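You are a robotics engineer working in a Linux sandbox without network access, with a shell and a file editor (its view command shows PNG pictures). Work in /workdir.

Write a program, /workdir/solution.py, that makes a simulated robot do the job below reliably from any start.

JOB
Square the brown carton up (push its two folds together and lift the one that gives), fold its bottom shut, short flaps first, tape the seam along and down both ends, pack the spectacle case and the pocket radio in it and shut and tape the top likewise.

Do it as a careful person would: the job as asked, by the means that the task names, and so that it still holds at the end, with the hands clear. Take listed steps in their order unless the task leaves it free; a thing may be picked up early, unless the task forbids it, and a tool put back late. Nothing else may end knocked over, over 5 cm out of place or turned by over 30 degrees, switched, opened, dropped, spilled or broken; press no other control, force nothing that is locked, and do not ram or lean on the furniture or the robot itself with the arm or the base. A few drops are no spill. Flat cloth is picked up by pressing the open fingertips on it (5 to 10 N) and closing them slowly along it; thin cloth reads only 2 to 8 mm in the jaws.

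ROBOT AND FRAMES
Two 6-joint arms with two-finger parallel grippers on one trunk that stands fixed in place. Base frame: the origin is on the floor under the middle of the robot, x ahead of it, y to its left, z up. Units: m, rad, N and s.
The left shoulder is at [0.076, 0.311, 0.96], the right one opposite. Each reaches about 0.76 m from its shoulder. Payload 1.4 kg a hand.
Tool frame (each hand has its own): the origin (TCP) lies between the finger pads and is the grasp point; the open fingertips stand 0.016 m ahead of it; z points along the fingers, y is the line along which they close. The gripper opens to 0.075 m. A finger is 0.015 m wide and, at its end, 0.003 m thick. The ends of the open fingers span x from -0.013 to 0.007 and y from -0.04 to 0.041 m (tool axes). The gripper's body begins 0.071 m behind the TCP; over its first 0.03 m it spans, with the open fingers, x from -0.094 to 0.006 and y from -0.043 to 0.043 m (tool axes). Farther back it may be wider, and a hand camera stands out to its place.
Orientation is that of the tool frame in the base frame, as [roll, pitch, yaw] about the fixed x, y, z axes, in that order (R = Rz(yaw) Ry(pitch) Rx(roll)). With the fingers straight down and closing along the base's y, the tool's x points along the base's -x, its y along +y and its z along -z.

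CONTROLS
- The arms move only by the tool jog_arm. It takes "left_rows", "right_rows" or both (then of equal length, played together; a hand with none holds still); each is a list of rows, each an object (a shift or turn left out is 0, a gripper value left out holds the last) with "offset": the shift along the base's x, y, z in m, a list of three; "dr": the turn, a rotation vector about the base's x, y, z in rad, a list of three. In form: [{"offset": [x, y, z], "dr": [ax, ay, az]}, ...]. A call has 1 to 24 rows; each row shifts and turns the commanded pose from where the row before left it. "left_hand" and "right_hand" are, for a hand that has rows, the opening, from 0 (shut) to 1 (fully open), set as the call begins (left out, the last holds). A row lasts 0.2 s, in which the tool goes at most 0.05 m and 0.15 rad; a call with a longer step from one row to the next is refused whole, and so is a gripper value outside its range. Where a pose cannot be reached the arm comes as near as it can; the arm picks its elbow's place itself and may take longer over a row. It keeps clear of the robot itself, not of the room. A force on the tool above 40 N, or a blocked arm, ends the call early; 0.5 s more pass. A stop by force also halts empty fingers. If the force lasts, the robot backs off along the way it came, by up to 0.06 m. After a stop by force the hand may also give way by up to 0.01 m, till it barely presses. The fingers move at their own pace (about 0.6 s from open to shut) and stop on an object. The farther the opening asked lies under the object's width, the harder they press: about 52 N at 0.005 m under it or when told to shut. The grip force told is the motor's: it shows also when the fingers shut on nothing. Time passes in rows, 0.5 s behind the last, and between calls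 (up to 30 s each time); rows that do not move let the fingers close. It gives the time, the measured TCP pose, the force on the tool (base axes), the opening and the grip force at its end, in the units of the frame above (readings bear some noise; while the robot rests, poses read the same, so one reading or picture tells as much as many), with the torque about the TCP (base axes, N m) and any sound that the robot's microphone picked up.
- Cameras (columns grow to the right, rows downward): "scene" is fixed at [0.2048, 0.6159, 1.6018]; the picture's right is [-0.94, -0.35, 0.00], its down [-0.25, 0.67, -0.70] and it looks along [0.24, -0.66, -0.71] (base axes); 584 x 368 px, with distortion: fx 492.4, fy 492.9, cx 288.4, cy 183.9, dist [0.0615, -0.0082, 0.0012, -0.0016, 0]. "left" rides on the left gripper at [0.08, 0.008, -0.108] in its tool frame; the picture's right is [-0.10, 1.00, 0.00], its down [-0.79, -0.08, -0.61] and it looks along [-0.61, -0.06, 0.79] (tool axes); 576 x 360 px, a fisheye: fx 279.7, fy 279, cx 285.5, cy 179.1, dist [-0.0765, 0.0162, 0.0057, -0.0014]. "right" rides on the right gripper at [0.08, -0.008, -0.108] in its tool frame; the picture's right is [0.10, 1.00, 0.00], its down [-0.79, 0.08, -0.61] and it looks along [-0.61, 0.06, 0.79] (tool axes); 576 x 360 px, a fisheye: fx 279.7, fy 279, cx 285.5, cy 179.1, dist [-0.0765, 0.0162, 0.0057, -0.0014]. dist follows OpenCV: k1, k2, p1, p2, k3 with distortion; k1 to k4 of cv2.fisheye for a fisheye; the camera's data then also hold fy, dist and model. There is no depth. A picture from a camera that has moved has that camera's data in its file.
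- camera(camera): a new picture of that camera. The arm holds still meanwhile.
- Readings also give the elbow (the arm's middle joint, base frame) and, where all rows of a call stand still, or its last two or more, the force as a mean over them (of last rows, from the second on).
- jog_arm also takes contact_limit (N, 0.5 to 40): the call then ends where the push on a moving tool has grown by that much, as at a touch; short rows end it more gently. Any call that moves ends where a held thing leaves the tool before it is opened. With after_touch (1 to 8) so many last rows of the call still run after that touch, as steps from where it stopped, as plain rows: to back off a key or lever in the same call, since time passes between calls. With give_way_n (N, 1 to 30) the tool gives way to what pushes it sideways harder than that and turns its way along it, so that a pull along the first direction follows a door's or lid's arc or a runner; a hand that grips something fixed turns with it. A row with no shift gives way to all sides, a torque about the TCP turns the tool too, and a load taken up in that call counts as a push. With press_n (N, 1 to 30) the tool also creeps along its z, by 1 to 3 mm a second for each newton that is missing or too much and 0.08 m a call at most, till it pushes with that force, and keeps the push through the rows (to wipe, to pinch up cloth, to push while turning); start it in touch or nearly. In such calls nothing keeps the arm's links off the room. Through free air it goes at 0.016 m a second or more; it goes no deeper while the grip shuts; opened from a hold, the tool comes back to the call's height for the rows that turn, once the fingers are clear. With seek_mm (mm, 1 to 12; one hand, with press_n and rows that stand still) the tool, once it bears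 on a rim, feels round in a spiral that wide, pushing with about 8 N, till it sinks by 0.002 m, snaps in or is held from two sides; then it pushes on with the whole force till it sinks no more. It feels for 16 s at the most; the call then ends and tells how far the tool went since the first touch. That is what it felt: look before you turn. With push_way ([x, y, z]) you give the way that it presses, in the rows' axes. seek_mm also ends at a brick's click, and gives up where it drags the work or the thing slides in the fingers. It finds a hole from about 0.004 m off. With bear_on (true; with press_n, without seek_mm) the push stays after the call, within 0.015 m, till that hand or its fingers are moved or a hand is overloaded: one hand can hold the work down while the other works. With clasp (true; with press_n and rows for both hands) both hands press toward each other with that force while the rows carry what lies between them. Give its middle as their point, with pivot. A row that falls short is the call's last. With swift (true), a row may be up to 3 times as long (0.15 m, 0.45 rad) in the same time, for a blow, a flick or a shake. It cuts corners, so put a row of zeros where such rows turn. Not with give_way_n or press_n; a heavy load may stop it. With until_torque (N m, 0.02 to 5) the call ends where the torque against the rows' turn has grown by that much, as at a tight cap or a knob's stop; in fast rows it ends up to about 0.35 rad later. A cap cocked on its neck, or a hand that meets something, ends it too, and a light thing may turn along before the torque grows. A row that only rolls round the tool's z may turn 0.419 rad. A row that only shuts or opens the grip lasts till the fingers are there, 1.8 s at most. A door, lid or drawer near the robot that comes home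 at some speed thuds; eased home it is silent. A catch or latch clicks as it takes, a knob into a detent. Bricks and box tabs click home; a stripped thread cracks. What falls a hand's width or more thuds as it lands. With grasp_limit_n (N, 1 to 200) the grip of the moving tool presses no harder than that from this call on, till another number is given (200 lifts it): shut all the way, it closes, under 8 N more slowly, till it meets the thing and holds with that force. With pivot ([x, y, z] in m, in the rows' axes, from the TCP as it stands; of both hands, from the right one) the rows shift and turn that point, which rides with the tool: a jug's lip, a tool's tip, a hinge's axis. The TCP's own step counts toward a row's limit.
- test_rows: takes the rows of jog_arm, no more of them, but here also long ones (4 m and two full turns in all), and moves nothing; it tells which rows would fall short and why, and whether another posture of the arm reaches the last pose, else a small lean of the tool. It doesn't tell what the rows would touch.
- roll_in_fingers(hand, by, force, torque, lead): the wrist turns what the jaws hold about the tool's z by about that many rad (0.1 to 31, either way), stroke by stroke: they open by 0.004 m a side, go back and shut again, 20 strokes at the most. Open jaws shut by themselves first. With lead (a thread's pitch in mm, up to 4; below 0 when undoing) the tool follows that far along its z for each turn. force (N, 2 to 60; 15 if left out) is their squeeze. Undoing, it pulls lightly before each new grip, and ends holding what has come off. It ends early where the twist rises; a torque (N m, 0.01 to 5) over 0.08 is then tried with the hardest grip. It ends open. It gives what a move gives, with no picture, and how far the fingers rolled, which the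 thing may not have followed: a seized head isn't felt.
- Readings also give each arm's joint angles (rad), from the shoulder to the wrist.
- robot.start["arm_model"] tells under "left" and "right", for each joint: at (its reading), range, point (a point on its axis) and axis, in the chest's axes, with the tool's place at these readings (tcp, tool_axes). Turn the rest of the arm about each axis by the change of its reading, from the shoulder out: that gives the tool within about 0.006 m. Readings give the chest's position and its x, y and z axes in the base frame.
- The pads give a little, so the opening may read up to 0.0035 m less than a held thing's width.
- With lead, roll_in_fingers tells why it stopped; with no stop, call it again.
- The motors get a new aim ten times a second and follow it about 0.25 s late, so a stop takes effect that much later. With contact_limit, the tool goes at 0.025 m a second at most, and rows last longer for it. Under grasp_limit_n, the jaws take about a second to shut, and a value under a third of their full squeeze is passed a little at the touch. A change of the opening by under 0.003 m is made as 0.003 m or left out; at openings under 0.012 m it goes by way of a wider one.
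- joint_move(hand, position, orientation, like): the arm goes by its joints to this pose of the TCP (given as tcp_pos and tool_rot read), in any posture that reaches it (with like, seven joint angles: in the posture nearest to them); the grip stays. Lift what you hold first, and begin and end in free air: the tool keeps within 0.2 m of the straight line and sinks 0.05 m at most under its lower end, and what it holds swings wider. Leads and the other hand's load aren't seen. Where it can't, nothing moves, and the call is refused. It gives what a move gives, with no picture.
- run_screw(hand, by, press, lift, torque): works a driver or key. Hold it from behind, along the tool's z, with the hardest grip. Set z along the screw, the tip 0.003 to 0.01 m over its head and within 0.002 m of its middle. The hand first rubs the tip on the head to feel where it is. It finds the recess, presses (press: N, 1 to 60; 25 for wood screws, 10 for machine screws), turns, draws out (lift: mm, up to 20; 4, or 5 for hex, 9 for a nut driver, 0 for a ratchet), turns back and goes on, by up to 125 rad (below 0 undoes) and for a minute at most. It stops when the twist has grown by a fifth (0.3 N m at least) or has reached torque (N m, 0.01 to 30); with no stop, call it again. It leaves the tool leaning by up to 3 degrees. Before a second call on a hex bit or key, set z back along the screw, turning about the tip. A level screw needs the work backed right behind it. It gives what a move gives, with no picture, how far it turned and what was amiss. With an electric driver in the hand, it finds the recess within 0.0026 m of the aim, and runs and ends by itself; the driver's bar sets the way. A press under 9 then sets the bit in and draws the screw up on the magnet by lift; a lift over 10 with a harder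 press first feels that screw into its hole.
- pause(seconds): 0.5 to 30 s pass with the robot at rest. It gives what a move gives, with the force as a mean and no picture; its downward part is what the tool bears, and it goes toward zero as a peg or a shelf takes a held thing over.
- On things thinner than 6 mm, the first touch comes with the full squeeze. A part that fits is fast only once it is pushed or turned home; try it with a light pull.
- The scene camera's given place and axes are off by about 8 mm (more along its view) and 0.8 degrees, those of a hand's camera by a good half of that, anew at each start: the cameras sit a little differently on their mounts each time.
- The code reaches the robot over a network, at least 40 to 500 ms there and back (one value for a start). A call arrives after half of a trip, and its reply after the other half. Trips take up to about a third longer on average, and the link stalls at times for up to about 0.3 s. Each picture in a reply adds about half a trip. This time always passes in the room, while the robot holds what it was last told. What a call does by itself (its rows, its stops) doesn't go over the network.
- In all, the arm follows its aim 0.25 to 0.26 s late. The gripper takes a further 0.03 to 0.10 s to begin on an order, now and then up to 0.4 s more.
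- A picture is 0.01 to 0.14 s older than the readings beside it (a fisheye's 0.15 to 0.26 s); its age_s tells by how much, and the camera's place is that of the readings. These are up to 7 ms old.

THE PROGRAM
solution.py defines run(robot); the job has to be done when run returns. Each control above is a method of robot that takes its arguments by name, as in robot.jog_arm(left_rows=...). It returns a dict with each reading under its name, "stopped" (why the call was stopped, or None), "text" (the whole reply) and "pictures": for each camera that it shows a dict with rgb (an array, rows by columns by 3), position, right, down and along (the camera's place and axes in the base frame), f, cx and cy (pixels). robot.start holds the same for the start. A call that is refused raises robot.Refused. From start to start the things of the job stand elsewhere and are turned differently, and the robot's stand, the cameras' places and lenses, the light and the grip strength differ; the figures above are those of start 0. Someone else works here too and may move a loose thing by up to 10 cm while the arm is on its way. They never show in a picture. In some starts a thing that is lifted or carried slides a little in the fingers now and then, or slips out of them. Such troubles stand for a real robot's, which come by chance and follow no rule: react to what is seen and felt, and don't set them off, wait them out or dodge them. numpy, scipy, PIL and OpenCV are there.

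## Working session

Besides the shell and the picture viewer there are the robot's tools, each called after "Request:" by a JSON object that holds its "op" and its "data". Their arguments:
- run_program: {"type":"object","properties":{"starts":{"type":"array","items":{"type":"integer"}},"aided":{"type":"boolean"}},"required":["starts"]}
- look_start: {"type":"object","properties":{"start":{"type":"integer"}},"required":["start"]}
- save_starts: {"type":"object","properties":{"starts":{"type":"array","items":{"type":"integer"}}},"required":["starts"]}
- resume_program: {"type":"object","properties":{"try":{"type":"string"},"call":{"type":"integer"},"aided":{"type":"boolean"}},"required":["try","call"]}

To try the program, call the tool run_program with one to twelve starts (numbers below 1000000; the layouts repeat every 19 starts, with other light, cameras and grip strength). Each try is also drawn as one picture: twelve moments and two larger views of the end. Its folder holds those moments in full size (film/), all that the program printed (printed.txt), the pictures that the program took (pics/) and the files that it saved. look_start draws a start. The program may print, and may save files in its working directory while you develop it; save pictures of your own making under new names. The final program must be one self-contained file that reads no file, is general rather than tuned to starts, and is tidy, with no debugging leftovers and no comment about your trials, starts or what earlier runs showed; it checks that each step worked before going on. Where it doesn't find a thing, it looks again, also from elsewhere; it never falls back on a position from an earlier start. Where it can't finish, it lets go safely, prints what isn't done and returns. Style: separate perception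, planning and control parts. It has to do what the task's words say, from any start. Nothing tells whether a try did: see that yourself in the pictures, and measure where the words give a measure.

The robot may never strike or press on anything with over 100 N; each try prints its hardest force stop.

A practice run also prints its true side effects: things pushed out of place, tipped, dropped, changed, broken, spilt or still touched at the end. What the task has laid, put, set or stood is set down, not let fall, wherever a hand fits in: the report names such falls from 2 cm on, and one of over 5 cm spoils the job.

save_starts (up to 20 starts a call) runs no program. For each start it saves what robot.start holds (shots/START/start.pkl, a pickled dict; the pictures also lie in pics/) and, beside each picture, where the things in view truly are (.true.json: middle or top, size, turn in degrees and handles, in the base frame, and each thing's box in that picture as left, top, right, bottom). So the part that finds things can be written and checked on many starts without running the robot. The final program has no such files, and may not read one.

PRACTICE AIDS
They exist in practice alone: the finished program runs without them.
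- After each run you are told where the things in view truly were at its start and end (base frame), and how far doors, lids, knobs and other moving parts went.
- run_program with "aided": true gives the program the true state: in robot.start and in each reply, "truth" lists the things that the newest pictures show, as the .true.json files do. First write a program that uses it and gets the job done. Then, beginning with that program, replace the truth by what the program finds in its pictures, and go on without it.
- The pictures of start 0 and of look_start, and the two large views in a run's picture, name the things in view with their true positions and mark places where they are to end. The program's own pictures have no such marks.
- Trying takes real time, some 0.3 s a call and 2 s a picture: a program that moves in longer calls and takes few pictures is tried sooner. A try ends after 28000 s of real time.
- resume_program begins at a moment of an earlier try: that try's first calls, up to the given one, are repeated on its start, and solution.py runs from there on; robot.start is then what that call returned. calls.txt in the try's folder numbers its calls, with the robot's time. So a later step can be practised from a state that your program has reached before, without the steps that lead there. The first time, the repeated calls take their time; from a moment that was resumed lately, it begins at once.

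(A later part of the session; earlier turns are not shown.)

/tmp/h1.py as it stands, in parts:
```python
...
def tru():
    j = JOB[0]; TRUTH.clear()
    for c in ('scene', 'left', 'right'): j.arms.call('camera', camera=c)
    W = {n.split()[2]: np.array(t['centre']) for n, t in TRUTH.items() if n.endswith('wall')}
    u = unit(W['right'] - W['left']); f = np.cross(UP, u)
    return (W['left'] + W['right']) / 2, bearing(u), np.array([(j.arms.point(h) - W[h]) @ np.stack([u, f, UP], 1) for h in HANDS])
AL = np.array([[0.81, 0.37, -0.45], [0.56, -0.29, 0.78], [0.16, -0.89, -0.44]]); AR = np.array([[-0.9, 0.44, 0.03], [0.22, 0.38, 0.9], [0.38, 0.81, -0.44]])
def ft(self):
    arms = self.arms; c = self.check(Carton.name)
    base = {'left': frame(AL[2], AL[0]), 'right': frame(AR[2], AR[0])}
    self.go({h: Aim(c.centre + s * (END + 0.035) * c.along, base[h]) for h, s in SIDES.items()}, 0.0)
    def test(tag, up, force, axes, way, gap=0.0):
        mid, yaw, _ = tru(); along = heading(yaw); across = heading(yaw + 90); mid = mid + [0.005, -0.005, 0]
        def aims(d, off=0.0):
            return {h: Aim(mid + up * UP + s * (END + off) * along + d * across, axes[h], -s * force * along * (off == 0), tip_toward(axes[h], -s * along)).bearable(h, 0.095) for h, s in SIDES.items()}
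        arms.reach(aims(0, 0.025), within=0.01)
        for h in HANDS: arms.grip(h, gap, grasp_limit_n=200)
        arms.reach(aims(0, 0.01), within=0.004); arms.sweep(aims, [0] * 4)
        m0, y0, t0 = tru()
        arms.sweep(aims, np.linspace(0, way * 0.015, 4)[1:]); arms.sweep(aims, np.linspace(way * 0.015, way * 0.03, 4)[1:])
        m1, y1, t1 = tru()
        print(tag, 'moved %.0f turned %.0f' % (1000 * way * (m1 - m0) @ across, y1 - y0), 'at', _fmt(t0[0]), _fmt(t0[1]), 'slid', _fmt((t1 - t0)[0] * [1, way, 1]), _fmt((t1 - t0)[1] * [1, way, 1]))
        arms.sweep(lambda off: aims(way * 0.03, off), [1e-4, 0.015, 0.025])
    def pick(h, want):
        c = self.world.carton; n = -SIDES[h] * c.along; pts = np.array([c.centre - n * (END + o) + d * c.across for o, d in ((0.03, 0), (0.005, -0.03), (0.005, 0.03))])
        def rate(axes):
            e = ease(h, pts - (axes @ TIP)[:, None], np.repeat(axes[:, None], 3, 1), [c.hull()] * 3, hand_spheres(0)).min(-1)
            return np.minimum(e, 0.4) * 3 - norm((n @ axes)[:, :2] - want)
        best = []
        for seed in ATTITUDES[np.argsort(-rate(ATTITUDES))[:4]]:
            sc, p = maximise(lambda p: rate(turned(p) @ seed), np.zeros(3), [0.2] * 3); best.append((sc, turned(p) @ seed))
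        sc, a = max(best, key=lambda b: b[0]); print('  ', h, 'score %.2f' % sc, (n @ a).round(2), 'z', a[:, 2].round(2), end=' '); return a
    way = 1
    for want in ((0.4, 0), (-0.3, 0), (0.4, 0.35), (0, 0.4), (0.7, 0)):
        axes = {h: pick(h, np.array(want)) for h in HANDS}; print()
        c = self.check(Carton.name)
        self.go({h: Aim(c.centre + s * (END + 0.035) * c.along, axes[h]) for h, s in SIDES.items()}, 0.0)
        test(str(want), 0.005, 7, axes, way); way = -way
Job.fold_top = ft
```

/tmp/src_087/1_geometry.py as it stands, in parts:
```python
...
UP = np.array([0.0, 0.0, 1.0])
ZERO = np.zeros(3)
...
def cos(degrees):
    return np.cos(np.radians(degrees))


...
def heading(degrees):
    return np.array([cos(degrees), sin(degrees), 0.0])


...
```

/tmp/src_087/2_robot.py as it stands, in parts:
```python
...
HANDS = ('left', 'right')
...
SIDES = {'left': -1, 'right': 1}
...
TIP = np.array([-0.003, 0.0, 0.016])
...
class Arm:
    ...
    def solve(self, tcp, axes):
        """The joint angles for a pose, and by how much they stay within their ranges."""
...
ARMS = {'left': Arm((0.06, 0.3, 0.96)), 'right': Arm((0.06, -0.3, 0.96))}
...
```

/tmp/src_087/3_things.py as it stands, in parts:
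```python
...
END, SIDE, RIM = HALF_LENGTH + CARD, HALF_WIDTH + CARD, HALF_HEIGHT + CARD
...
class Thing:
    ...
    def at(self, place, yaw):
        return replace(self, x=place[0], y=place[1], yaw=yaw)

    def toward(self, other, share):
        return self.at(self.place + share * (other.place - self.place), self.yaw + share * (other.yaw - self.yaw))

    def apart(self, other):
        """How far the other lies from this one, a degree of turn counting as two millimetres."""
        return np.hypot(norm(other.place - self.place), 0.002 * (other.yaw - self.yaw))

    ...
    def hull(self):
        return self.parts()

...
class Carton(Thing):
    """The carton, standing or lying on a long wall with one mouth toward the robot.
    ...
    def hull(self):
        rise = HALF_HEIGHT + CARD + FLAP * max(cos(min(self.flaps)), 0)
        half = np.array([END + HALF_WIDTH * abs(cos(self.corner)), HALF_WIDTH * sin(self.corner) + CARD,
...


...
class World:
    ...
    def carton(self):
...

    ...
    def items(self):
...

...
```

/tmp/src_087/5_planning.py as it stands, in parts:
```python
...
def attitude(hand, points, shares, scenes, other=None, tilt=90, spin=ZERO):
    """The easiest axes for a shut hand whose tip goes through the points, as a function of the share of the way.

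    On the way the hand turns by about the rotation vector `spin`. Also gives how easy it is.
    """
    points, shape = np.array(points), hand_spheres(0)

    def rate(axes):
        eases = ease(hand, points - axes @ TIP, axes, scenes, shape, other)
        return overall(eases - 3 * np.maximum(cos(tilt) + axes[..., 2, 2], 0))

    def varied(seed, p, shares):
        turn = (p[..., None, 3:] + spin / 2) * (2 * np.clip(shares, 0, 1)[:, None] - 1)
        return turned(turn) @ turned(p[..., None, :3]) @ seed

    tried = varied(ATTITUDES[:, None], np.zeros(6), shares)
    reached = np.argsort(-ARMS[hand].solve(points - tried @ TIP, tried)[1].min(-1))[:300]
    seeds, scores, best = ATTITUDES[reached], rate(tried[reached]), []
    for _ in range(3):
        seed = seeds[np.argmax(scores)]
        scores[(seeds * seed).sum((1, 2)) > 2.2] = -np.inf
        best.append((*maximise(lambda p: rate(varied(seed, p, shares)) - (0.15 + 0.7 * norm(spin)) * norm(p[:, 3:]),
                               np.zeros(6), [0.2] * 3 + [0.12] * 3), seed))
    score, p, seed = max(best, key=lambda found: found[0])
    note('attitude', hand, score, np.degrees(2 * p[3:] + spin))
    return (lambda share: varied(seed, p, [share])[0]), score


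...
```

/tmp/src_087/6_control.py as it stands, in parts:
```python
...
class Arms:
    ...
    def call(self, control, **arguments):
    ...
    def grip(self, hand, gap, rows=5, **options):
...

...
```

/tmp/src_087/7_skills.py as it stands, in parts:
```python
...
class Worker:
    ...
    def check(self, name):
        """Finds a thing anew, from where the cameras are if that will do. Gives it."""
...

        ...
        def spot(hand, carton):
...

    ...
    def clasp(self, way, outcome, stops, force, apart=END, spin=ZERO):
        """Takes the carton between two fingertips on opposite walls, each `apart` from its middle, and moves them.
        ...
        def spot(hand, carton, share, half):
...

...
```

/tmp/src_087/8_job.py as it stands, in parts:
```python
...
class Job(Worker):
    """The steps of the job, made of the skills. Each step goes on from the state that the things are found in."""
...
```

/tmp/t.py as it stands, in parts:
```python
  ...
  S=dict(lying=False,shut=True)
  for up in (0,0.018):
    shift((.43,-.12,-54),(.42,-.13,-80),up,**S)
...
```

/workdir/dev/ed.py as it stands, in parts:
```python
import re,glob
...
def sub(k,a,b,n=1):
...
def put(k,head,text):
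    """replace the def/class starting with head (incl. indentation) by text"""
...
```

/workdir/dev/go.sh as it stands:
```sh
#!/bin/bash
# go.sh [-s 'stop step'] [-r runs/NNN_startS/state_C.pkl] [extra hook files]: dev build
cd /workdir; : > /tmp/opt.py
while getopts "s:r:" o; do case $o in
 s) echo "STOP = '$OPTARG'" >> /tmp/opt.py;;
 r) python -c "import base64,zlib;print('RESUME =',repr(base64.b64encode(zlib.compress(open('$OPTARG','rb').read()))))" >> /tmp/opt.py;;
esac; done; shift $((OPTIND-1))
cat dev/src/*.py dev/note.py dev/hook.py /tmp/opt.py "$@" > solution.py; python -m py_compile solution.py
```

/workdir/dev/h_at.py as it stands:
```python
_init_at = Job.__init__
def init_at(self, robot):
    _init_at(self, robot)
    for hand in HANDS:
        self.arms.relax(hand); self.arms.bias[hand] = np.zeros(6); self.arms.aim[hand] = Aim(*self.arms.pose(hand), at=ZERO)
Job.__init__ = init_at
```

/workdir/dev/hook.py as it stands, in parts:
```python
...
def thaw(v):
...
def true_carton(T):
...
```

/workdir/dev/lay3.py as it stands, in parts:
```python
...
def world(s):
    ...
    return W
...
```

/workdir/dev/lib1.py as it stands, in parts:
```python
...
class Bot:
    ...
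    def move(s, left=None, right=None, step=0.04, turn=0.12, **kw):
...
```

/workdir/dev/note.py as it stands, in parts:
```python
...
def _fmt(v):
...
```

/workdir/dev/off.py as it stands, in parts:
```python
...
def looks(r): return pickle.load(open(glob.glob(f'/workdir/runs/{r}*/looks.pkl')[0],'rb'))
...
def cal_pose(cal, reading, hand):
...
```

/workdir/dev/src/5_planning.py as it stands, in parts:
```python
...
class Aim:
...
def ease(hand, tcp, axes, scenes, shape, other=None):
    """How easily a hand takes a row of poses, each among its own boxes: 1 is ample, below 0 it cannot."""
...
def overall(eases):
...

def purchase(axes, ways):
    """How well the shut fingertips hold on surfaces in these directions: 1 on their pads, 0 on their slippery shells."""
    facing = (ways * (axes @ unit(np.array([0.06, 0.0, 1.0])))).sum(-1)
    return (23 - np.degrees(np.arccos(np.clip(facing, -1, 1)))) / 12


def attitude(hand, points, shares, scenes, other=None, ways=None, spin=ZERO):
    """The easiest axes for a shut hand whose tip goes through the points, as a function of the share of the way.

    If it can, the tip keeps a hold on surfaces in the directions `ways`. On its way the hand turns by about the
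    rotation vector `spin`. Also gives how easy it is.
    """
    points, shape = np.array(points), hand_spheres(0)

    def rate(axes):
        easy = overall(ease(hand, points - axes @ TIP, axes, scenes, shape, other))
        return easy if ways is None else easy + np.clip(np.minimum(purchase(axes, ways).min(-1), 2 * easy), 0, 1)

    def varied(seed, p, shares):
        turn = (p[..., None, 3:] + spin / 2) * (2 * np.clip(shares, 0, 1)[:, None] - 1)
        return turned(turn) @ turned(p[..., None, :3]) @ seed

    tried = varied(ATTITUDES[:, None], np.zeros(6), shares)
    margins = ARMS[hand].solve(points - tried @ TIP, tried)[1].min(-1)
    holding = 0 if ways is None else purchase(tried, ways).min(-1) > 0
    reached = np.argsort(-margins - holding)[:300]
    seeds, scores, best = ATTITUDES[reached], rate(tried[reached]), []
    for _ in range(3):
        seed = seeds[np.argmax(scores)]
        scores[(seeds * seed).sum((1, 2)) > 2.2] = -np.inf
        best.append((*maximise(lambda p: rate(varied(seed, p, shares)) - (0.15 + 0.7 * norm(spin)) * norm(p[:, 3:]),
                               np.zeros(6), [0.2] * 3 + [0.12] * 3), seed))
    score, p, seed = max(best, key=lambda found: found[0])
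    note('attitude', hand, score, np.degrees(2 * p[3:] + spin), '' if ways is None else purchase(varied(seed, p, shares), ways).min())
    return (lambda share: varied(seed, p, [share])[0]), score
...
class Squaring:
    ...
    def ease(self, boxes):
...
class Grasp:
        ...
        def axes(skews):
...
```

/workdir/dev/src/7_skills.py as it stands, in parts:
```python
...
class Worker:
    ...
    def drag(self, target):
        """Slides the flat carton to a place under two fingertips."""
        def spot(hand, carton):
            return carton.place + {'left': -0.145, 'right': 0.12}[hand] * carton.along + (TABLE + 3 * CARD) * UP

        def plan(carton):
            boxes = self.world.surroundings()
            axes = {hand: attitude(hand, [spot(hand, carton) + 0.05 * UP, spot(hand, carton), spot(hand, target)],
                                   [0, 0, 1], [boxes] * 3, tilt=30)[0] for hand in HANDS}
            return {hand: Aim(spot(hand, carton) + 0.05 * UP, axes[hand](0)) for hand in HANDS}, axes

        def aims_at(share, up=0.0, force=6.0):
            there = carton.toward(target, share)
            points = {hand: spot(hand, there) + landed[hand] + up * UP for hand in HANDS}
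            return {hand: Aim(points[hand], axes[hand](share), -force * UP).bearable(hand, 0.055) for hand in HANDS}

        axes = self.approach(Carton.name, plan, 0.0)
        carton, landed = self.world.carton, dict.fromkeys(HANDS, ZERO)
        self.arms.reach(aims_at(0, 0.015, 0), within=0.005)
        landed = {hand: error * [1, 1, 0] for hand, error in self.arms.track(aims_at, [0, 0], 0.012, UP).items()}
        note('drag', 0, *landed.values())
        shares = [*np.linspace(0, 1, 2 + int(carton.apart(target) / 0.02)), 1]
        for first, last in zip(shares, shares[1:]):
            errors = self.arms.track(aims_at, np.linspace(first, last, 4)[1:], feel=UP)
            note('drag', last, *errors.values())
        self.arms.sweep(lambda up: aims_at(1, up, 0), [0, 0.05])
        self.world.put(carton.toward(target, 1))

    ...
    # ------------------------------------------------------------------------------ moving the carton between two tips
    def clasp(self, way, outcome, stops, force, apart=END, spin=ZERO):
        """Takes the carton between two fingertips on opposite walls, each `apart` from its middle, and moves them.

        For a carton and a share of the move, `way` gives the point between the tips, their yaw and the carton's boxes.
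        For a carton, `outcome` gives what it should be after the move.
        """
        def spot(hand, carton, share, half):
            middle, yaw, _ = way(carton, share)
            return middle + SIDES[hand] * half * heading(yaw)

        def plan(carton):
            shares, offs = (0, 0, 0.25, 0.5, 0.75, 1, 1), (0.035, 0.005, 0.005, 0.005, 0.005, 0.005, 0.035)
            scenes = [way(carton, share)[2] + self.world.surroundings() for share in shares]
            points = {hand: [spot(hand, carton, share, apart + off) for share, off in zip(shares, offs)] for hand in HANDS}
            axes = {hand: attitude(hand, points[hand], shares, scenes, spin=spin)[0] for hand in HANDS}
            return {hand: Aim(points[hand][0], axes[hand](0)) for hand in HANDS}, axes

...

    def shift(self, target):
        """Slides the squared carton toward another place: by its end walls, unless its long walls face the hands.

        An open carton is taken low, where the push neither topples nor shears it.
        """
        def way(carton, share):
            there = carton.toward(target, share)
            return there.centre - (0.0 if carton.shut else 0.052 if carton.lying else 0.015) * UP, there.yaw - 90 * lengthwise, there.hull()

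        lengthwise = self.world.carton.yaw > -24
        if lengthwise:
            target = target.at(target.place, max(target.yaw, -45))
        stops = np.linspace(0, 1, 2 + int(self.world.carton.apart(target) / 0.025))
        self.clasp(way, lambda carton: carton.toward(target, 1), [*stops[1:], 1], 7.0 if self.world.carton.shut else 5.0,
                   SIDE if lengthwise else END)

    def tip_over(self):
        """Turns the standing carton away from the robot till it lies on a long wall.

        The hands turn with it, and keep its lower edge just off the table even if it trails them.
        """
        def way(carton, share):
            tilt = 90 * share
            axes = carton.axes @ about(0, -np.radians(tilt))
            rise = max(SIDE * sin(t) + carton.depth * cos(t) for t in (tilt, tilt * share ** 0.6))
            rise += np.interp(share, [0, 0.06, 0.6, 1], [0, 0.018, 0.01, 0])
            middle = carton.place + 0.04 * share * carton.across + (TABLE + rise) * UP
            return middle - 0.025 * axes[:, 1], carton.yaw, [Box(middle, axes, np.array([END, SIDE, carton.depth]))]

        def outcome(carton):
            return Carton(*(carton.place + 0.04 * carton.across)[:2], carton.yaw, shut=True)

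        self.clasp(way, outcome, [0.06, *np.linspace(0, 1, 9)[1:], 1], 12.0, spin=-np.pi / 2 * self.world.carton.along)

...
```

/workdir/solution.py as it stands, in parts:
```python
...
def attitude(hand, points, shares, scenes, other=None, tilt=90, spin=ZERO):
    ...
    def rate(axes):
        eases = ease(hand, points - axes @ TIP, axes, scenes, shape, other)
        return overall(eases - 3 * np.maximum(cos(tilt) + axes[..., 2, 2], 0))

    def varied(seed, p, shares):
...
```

```bash
cd /workdir; cp dev/src/5_planning.py /tmp/5_new.py; cp /tmp/src_087/5_planning.py dev/src/; python - <<'E'
s=open('/tmp/h1.py').read()
s=s.replace("for want in ((0.4, 0), (-0.3, 0), (0.4, 0.35), (0, 0.4), (0.7, 0)):","for want in ((0, 0.52), (0, -0.6), (0, 0.7), (0.35, 0.55), (0.35, -0.7), (0.6, 0.55), (0.6, -0.65), (-0.3, 0.6), (-0.3, -0.6), (0.7, -0.4), (0.85, 0.2), (0, -0.38), (-0.6, 0), (0.2, 0.82)):")
s=s.replace("print('  ', h, 'score %.2f' % sc, (n @ a).round(2), 'z', a[:, 2].round(2), end=' ')","print((n @ a)[:2].round(2), end=' ')").replace("for h in HANDS}; print()","for h in HANDS}").replace("test(str(want),","test('',")
s=s.replace("'at', _fmt(t0[0]), _fmt(t0[1]), ","")
s=s.replace("for c in ('scene', 'left', 'right'): j.arms.call('camera', camera=c)\n","for c in ('scene', 'left', 'right'):\n        j.arms.call('camera', camera=c)\n        if 'brown carton left wall' in TRUTH and 'brown carton right wall' in TRUTH: break\n")
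s=s.replace("        for h in HANDS: arms.grip(h, gap, grasp_limit_n=200)\n","")
s=s.replace("        c = self.check(Carton.name)\n        self.go","        c = self.world.carton\n        self.go").replace("way = -way\n","way = -way; self.check(Carton.name)\n")
open('/tmp/h1.py','w').write(s)
E
dev/go.sh -r /tmp/state_at.pkl -s 'taping the top' dev/h_at.py /tmp/h1.py
```

```text
(no output)
```

Request:
{"op": "resume_program", "data": {"try": "087_start34", "call": 586, "aided": true}}

```text
start 34: the program ran to its end; ended at 1401 s after 244 calls; force stops 0; side effects: found tray was pushed out of place; picture: runs/092_start34/film.png
truly, at the start (base frame, m): brown carton middle [0.526, -0.253, 0.737], turned -84.0 degrees; spectacle case middle [0.528, 0.08, 0.757], turned -45.0 degrees; brown carton inside top [0.487, -0.257, 0.813], turned -84.0 degrees; pocket radio middle [0.584, 0.021, 0.77], turned 41.0 degrees; brown carton front bottom flap middle [0.443, -0.261, 0.737], turned to 0.0 degrees (shut 90.0, open 0.0); brown carton left bottom flap middle [0.443, -0.226, 0.743], turned to 0.0 degrees (shut 90.0, open 0.0); brown carton back bottom flap middle [0.458, -0.41, 0.746], turned to 0.0 degrees (shut 90.0, open 0.0); brown carton left wall middle [0.522, -0.218, 0.743], turned to 2.0 degrees (shut 90.0, open 0.0); brown carton back wall middle [0.541, -0.402, 0.746], turned to 178.0 degrees (shut 90.0, open 0.0); brown carton left top flap middle [0.602, -0.21, 0.743], turned to 0.0 degrees (shut 90.0, open 0.0); brown carton front top flap middle [0.609, -0.244, 0.737], turned to 0.0 degrees (shut 90.0, open 0.0); brown carton back top flap middle [0.624, -0.394, 0.746], turned to 0.0 degrees (shut 90.0, open 0.0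)
truly, at the end (base frame, m): brown carton middle [0.475, -0.153, 0.783], turned -80.0 degrees; spectacle case middle [0.432, -0.193, 0.76], turned -169.0 degrees; pocket radio middle [0.379, -0.208, 0.773], turned -73.0 degrees; brown carton right wall middle [0.418, -0.275, 0.782], turned to 90.3 degrees (shut 90.0, open 0.0); brown carton left wall middle [0.381, -0.055, 0.782], turned to 90.3 degrees (shut 90.0, open 0.0); brown carton right top flap middle [0.412, -0.238, 0.828], turned to 84.5 degrees (shut 90.0, open 0.0); brown carton left top flap middle [0.387, -0.092, 0.82], turned to 95.9 degrees (shut 90.0, open 0.0); brown carton left bottom flap middle [0.387, -0.093, 0.741], turned to 89.7 degrees (shut 90.0, open 0.0); brown carton right bottom flap middle [0.412, -0.238, 0.741], turned to 89.7 degrees (shut 90.0, open 0.0); brown carton back bottom flap middle [0.362, -0.171, 0.737], turned to 89.9 degrees (shut 90.0, open 0.0); brown carton back wall middle [0.324, -0.178, 0.782], turned to 89.7 degrees (shut 90.0, open 0.0); brown carton front bottom flap middle [0.438, -0.159, 0.737], turned to 89.9 degrees (shut 90.0, open 0.0); brown carton back top flap middle [0.343, -0.174, 0.861], turned to 31.5 degrees (shut 90.0, open 0.0); brown carton front top flap middle [0.459, -0.156, 0.862], turned to 26.3 degrees (shut 90.0, open 0.0); lost property tray middle [0.562, 0.167, 0.742], turned -54.0 degrees; red tape gun middle [0.488, -0.597, 0.764], turned 29.0 degrees
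truly, parts that move: brown carton front bottom flap turns from 90 (shut) to 0 (open) degrees: 0 at the start, 0 to 90 on the way, 89.9 at the end; brown carton left bottom flap turns from 90 (shut) to 0 (open) degrees: 0 at the start, 0 to 89.7 on the way, 89.7 at the end; brown carton back bottom flap turns from 90 (shut) to 0 (open) degrees: 0 at the start, 0 to 90 on the way, 89.9 at the end; brown carton left wall turns from 90 (shut) to 0 (open) degrees: 2 at the start, 2 to 90.4 on the way, 90.3 at the end; brown carton back wall turns from 90 (shut) to 0 (open) degrees: 178 at the start, 89.6 to 178 on the way, 89.7 at the end; brown carton left top flap turns from 90 (shut) to 0 (open) degrees: 0 at the start, 0 to 96.1 on the way, 95.9 at the end; brown carton front top flap turns from 90 (shut) to 0 (open) degrees: 0 at the start, 0 to 26.3 on the way, 26.3 at the end; brown carton back top flap turns from 90 (shut) to 0 (open) degrees: 0 at the start, 0 to 31.5 on the way, 31.5 at the end
#588 folding the  [-0.06  0.44] [-0.    0.52]  moved -0 turned 0 slid [-1 30 -5] [0 32 2]
[-0.  -0.6] [ 0.2  -0.47]  moved 13 turned 4 slid [0 4 -4] [1 22 1]
[-0.09  0.59] [-0.   0.7]  moved 28 turned 1 slid [-1 0 -2] [-1 0 1]
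[0.14 0.4 ] [0.35 0.55]  moved 20 turned -3 slid [1 1 0] [0 1 0]
[ 0.35 -0.7 ] [ 0.38 -0.59]  moved 27 turned 3 slid [0 0 -1] [-1 0 1]
[0.23 0.32] [0.6  0.55]  moved 21 turned -2 slid [0 1 0] [1 1 -1]
[ 0.6  -0.65] [ 0.6  -0.63]  moved 29 turned 2 slid [0 2 -2] [-1 0 1]
[-0.3  0.6] [-0.3  0.6]  moved 24 turned -2 slid [0 1 -2] [0 0 1]
[-0.3 -0.6] [ 0.06 -0.49]  moved 14 turned 1 slid [-1 8 -6] [0 15 4]
[ 0.7 -0.4] [ 0.7 -0.4]  moved 24 turned 1 slid [0 1 -3] [0 1 -1]
[ 0.68 -0.13] [0.85 0.2 ]  moved 0 turned 0 slid [0 33 0] [0 30 -1]
[-0.   -0.38] [ 0.03 -0.44]  moved 0 turned 0 slid [0 32 -8] [1 27 1]
[-0.55  0.  ] [-0.47  0.3 ]  moved -0 turned -0 slid [0 28 0] [-1 31 0]
[0.05 0.6 ] [0.2  0.82]  moved 19 turned -2 slid [0 8 -6] [1 0 0]
#830 taping the t end #830 t=1400 cpu=12
```

```bash
cd /workdir/dev
cp /tmp/5_new.py src/5_planning.py; cat > /tmp/e.py <<'E'
from ed import *
put(5,'def purchase(','''
def purchase(axes, ways):
    """How well shut fingertips hold on surfaces in these directions: 1 with a flank, below 0 with their slippery end."""
    flank, end = ((ways * axes[..., k]).sum(-1) for k in (1, 2))
    return (np.degrees(np.arctan2(np.abs(flank), end)) - 33) / 10
''')
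sub(5,"""    margins = ARMS[hand].solve(points - tried @ TIP, tried)[1].min(-1)
    holding = 0 if ways is None else purchase(tried, ways).min(-1) > 0
    reached = np.argsort(-margins - holding)[:300]
""","""    reached = np.argsort(-ARMS[hand].solve(points - tried @ TIP, tried)[1].min(-1))[:300]
""")
E
PYTHONPATH=. python /tmp/e.py; sed -i 's/for up in (0,0.018)/for up in (0,)/' /tmp/t.py; python /tmp/t.py; cat > /tmp/a.py <<'E'
exec(open('/workdir/dev/off.py').read())
for d in sorted(glob.glob('/workdir/runs/0[78][0-9]*')):
    try: L=pickle.load(open(d+'/looks.pkl','rb'))
    except: continue
    for k,l in enumerate(L):
        if l['by'][:2]!=['approach','drag'] or k+1>=len(L) or L[k+1]['by'][:2]==['approach','drag']: continue
        w=thaw(l['world']); c=w.carton; n=thaw(L[k+1]['world']); 
        t=n.carton; o=true_carton(l['truth']); o2=true_carton(L[k+1]['truth'])
        if 'c' not in o or 'c' not in o2: continue
        cal=thaw(l['cal']); s=''
        for h in HANDS:
            A=cal_pose(cal,l['views'][0]['reading'],h)[1]; s+=' %s'%(-UP@A)[:2].round(2)
        print(d.split('/')[-1],s,'want',_fmt(t.place-c.place),'%.0f'%(t.yaw-c.yaw),'got',_fmt(o2['c']-o['c']),'%.0f'%(o2['yaw']-o['yaw']))
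E
python /tmp/a.py | tail -32
```

```text
(0.43, -0.12, -54)->(0.42, -0.13, -80) +0.000 | l- e1.20 p1.1 | l+ e1.20 p1.1 | l+ e1.20 p1.1 | r- e1.20 p0.5 | r+ e1.20 p1.3 | r+ e1.20 p1.3
(0.42, -0.125, -84)->(0.5, -0.08, -38) +0.000 | l- e1.20 p-1.2 | l+ e1.20 p1.0 | l+ e1.20 p1.5 | r- e0.58 p-3.2 | r+ e0.32 p1.0 | r+ e0.54 p1.5
(0.49, -0.095, -40)->(0.5, -0.137, -65) +0.000 | l- e1.20 p1.1 | l+ e1.20 p1.1 | l+ e1.20 p1.9 | r- e0.73 p1.9 | r+ e0.73 p1.9 | r+ e0.76 p2.1
(0.47, -0.1, -50)->(0.5, -0.08, -38) +0.000 | l- e1.20 p1.4 | l+ e1.20 p1.4 | l+ e1.20 p1.6 | r- e0.58 p-3.3 | r+ e0.42 p1.5 | r+ e0.42 p1.9
(0.47, -0.1, -15)->(0.5, -0.08, -38) +0.000 | l- e1.20 p0.1 | l+ e1.20 p1.4 | l+ e1.20 p1.3 | r- e1.20 p0.0 | r+ e1.20 p1.1 | r+ e1.20 p1.1
(0.42, -0.13, -80)->(0.47, -0.11, -42) -0.015 | l- e1.20 p-1.0 | l+ e1.20 p1.1 | l+ e1.20 p1.5 | r- e0.88 p-0.8 | r+ e0.86 p1.1 | r+ e0.77 p1.2
(0.47, -0.11, -42)->(0.43, -0.12, -78) -0.015 | l- e1.20 p-1.7 | l+ e1.20 p1.1 | l+ e1.20 p1.4 | r- e0.93 p-2.7 | r+ e0.88 p1.1 | r+ e0.88 p1.4
(0.52, -0.13, -97)->(0.47, -0.1, -85) -0.052 | l- e1.20 p1.1 | l+ e1.20 p1.1 | l+ e1.20 p1.8 | r- e1.20 p0.0 | r+ e1.20 p1.1 | r+ e1.20 p1.8
(0.52, -0.13, -97)->(0.47, -0.1, -85) -0.010 | l- e1.20 p0.2 | l+ e1.20 p1.1 | l+ e1.20 p1.8 | r- e1.20 p1.6 | r+ e1.20 p1.6 | r+ e1.20 p1.8
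tip (0.43, -0.12, -78) | l- e1.20 p0.9 | l+ e1.19 p1.4 | r- e1.19 p1.4 | r+ e1.16 p1.6
tip (0.45, -0.12, -74) | l- e1.20 p0.9 | l+ e1.20 p1.3 | r- e1.20 p-3.1 | r+ e1.09 p2.2
tip (0.43, -0.12, -86) | l- e1.20 p-0.8 | l+ e1.19 p1.3 | r- e1.20 p-0.1 | r+ e1.20 p1.2
26.338261127471924
078_start9  [ 0.41 -0.23] [-0.23  0.41] want [-1 -16 0] -3 got [9 -23 0] -8
082_start19  [ 0.01 -0.47] [0.09 0.15] want [15 -45 0] 34 got [21 -43 0] 33
082_start23  [-0.03 -0.59] [0.47 0.  ] want [-71 -29 0] 0 got [-67 -30 0] -4
082_start23  [-0.02  0.52] [0.24 0.41] want [2 6 0] 16 got [7 4 1] 20
082_start24  [0.41 0.24] [ 0.24 -0.41] want [-34 -70 0] 1 got [-25 -66 0] -3
085_start26  [ 0.   -0.47] [0.41 0.23] want [-11 6 0] 5 got [-2 2 0] 4
085_start27  [0.41 0.24] [0.41 0.23] want [14 -67 0] 9 got [19 -73 0] 6
085_start27  [0.01 0.47] [0.4  0.24] want [27 -51 0] -9 got [38 -57 0] -16
085_start27  [0.07 0.5 ] [ 0.4  -0.23] want [-15 -3 0] 5 got [-3 -3 0] 0
085_start27  [0.04 0.49] [ 0.4  -0.24] want [-14 2 0] 5 got [-5 1 1] 2
085_start27  [-0.   -0.47] [ 0.41 -0.23] want [-6 4 0] 3 got [1 5 0] 3
085_start29  [0.24 0.41] [0.09 0.15] want [24 -4 0] -5 got [41 -14 0] -6
085_start29  [0.23 0.42] [ 0.24 -0.4 ] want [27 16 0] 15 got [41 19 0] 18
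085_start29  [0.24 0.4 ] [ 0.23 -0.41] want [2 8 0] -8 got [14 1 0] -15
085_start29  [-0.   -0.47] [ 0.23 -0.41] want [-8 0 0] 9 got [1 6 1] 8
085_start29  [-0.    0.47] [ 0.24 -0.41] want [-12 4 0] -1 got [0 1 0] -5
085_start29  [-0.    0.48] [ 0.23 -0.41] want [-9 0 0] 5 got [-1 2 0] 2
085_start30  [0.24 0.41] [ 0.48 -0.01] want [15 -58 0] -3 got [24 -64 0] -13
085_start30  [-0.   -0.47] [ 0.4  -0.23] want [-18 -9 0] 12 got [-10 -6 0] 11
085_start31  [ 0.02 -0.6 ] [ 0.47 -0.  ] want [-45 48 0] 3 got [-39 45 0] -2
085_start32  [ 0.07 -0.56] [-0.23 -0.41] want [-5 41 0] 10 got [2 36 0] 10
086_start26  [ 0.   -0.47] [-0.22 -0.41] want [-35 -16 0] -5 got [-24 -17 0] -9
087_start34  [0.03 0.7 ] [0.24 0.41] want [-42 85 0] -2 got [-44 75 0] -4
087_start36  [ 0.24 -0.41] [ 0.41 -0.23] want [13 -30 0] -26 got [12 -37 0] -29
087_start36  [ 0.01 -0.46] [ 0.24 -0.4 ] want [-49 -43 0] -2 got [-52 -42 0] -5
087_start37  [ 0.24 -0.41] [ 0.41 -0.23] want [3 0 0] -7 got [9 -1 -1] -12
087_start45  [ 0.   -0.47] [0.47 0.01] want [-4 -2 0] -8 got [5 -6 0] -12
087_start45  [0.   0.47] [0.41 0.23] want [-6 1 0] 5 got [-3 1 0] 4
087_start48  [0.24 0.41] [ 0.1  -0.15] want [38 -3 0] -1 got [50 -4 0] 0
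087_start48  [ 0.23 -0.4 ] [ 0.15 -0.09] want [-10 1 0] -1 got [-2 0 0] -1
087_start48  [ 0.24 -0.4 ] [ 0.25 -0.39] want [-5 -13 0] 3 got [-1 -7 0] 1
087_start48  [ 0.23 -0.42] [ 0.   -0.45] want [-10 -4 0] -0 got [-6 -2 0] -1
```

```bash
cd /workdir/dev; cat > /tmp/e.py <<'E'
from ed import *
sub(5,"other=None, ways=None, spin=ZERO):","other=None, tilt=90, ways=None, spin=ZERO):")
sub(5,"""    If it can, the tip keeps a hold on surfaces in the directions `ways`. On its way the hand turns by about the
    rotation vector `spin`. Also gives how easy it is.
""","""    The fingers are at most `tilt` from pointing down and, if they can, keep a hold on surfaces in the directions
    `ways`. On its way the hand turns by about the rotation vector `spin`. Also gives how easy it is.
""")
sub(5,"""        easy = overall(ease(hand, points - axes @ TIP, axes, scenes, shape, other))
""","""        eases = ease(hand, points - axes @ TIP, axes, scenes, shape, other)
        easy = overall(eases - 3 * np.maximum(cos(tilt) + axes[..., 2, 2], 0))
""")
sub(7,"""            axes = {hand: attitude(hand, points[hand], shares, scenes, spin=spin)[0] for hand in HANDS}
""","""            along = np.array([heading(way(carton, share)[1]) for share in shares])
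            axes = {hand: attitude(hand, points[hand], shares, scenes, ways=-side * along, spin=spin)[0]
                    for hand, side in SIDES.items()}
""")
sub(7,"def clasp(self, way, outcome, stops, force, apart=END, spin=ZERO):","def clasp(self, way, outcome, stops, force, spin, apart=END):")
sub(7,"""        For a carton, `outcome` gives what it should be after the move.
""","""        For a carton, `outcome` gives what it should be after the move. The hands turn by the rotation vector `spin`.
""")
put(7,"    def shift(",'''
    def shift(self, target):
        """Slides the squared carton toward another place: by its end walls, unless its long walls face the hands.

        An open carton is taken low, where the push neither topples nor shears it.
        """
        def way(carton, share):
            there = carton.toward(target, share)
            return there.centre - below * UP, there.yaw - 90 * lengthwise, there.hull()

        start = self.world.carton
        lengthwise, below = start.yaw > -24, 0.0 if start.shut else 0.052 if start.lying else 0.015
        if lengthwise:
            target = target.at(target.place, max(target.yaw, -45))
        stops = np.linspace(0, 1, 2 + int(start.apart(target) / 0.025))
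        self.clasp(way, lambda carton: carton.toward(target, 1), [*stops[1:], 1], 7.0 if start.shut else 5.0,
                   np.radians(target.yaw - start.yaw) * UP, SIDE if lengthwise else END)
''')
sub(7,"12.0, spin=-np.pi / 2 * self.world.carton.along)","12.0, -np.pi / 2 * self.world.carton.along)")
sub(7,'''"""Slides the flat carton to a place under two fingertips."""''','''"""Slides the flat carton to a place under two fingertips. The pressing arms flex, so they aim a little short."""''')
sub(7,"""            there = carton.toward(target, share)
            points = {hand: spot(hand, there) + landed""","""            there = carton.toward(target.varied((-0.007, 0.002, 2.5, 0, 0, 0, 0, 0)), share)
            points = {hand: spot(hand, there) + landed""")
sub(7,"""            there = carton.toward(target.varied((-0.007, 0.002, 2.5, 0, 0, 0, 0, 0)), share)
""","""            there = carton.toward(target.at(target.place - 0.007 * heading(-15), target.yaw + 2), share)
""")
E
PYTHONPATH=. python /tmp/e.py; cd ..; cat > /tmp/h1.py <<'E'
MOST = 2
def ft(self):
    self.check(Carton.name)
    for t in ((.502, -.079, -38.8), (.43, -.12, -82), (.48, -.1, -50), (.44, -.16, -70), (.5, -.08, -38), (.5, -.137, -65)):
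        self.shift(self.world.carton.at(t, t[2])); c = self.check(Carton.name); print(t, _fmt(c))
Job.fold_top = ft
E
dev/go.sh -r /tmp/state_at.pkl -s 'taping the top' dev/h_at.py /tmp/h1.py
```

```text
(no output)
```

Request:
{"op": "resume_program", "data": {"try": "087_start34", "call": 586, "aided": true}}

```text
start 34: the program ran to its end; ended at 1155 s after 130 calls; force stops 0; side effects: found tray was pushed out of place; picture: runs/093_start34/film.png
truly, at the start (base frame, m): brown carton middle [0.526, -0.253, 0.737], turned -84.0 degrees; spectacle case middle [0.528, 0.08, 0.757], turned -45.0 degrees; brown carton inside top [0.487, -0.257, 0.813], turned -84.0 degrees; pocket radio middle [0.584, 0.021, 0.77], turned 41.0 degrees; brown carton front bottom flap middle [0.443, -0.261, 0.737], turned to 0.0 degrees (shut 90.0, open 0.0); brown carton left bottom flap middle [0.443, -0.226, 0.743], turned to 0.0 degrees (shut 90.0, open 0.0); brown carton back bottom flap middle [0.458, -0.41, 0.746], turned to 0.0 degrees (shut 90.0, open 0.0); brown carton left wall middle [0.522, -0.218, 0.743], turned to 2.0 degrees (shut 90.0, open 0.0); brown carton back wall middle [0.541, -0.402, 0.746], turned to 178.0 degrees (shut 90.0, open 0.0); brown carton left top flap middle [0.602, -0.21, 0.743], turned to 0.0 degrees (shut 90.0, open 0.0); brown carton front top flap middle [0.609, -0.244, 0.737], turned to 0.0 degrees (shut 90.0, open 0.0); brown carton back top flap middle [0.624, -0.394, 0.746], turned to 0.0 degrees (shut 90.0, open 0.0)
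truly, at the end (base frame, m): brown carton middle [0.571, -0.102, 0.783], turned -67.0 degrees; spectacle case middle [0.537, -0.15, 0.76], turned -156.0 degrees; pocket radio middle [0.49, -0.177, 0.773], turned -59.0 degrees; brown carton left wall middle [0.456, -0.028, 0.782], turned to 90.3 degrees (shut 90.0, open 0.0); brown carton right wall middle [0.544, -0.234, 0.782], turned to 90.3 degrees (shut 90.0, open 0.0); brown carton left top flap middle [0.471, -0.063, 0.82], turned to 96.0 degrees (shut 90.0, open 0.0); brown carton right top flap middle [0.53, -0.199, 0.828], turned to 84.5 degrees (shut 90.0, open 0.0); brown carton right bottom flap middle [0.53, -0.199, 0.741], turned to 89.7 degrees (shut 90.0, open 0.0); brown carton back bottom flap middle [0.465, -0.146, 0.737], turned to 90.0 degrees (shut 90.0, open 0.0); brown carton back wall middle [0.429, -0.161, 0.782], turned to 89.7 degrees (shut 90.0, open 0.0); brown carton back top flap middle [0.448, -0.153, 0.861], turned to 31.5 degrees (shut 90.0, open 0.0); brown carton front top flap middle [0.556, -0.108, 0.862], turned to 26.3 degrees (shut 90.0, open 0.0); lost property tray middle [0.562, 0.167, 0.742], turned -54.0 degrees; carton leaflet middle [0.844, -0.263, 0.868], turned -98.0 degrees; red tape gun middle [0.479, -0.582, 0.764], turned 31.0 degrees
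truly, parts that move: brown carton front bottom flap turns from 90 (shut) to 0 (open) degrees: 0 at the start, 0 to 90 on the way, 90 at the end; brown carton left bottom flap turns from 90 (shut) to 0 (open) degrees: 0 at the start, 0 to 89.7 on the way, 89.7 at the end; brown carton back bottom flap turns from 90 (shut) to 0 (open) degrees: 0 at the start, 0 to 90 on the way, 90 at the end; brown carton left wall turns from 90 (shut) to 0 (open) degrees: 2 at the start, 2 to 90.4 on the way, 90.3 at the end; brown carton back wall turns from 90 (shut) to 0 (open) degrees: 178 at the start, 89.6 to 178 on the way, 89.7 at the end; brown carton left top flap turns from 90 (shut) to 0 (open) degrees: 0 at the start, 0 to 96.1 on the way, 96 at the end; brown carton front top flap turns from 90 (shut) to 0 (open) degrees: 0 at the start, 0 to 26.3 on the way, 26.3 at the end; brown carton back top flap turns from 90 (shut) to 0 (open) degrees: 0 at the start, 0 to 31.5 on the way, 31.5 at the end
#588 folding the  (0.502, -0.079, -38.8) C(0.499 -0.080 -39.0 up c90.2 [92, 86, 31, 24])
(0.43, -0.12, -82) C(0.426 -0.115 -83.5 up c90.2 [92, 86, 31, 24])
(0.48, -0.1, -50) C(0.480 -0.099 -48.8 up c90.1 [92, 86, 30, 25])
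(0.44, -0.16, -70) C(0.440 -0.158 -70.7 up c90.1 [92, 74, 31, 24])
(0.5, -0.08, -38) C(0.497 -0.080 -37.4 up c90.1 [92, 76, 30, 25])
(0.5, -0.137, -65) C(0.502 -0.134 -67.1 up c90.1 [92, 86, 30, 24])
#716 taping the t end #716 t=1154 cpu=12
```

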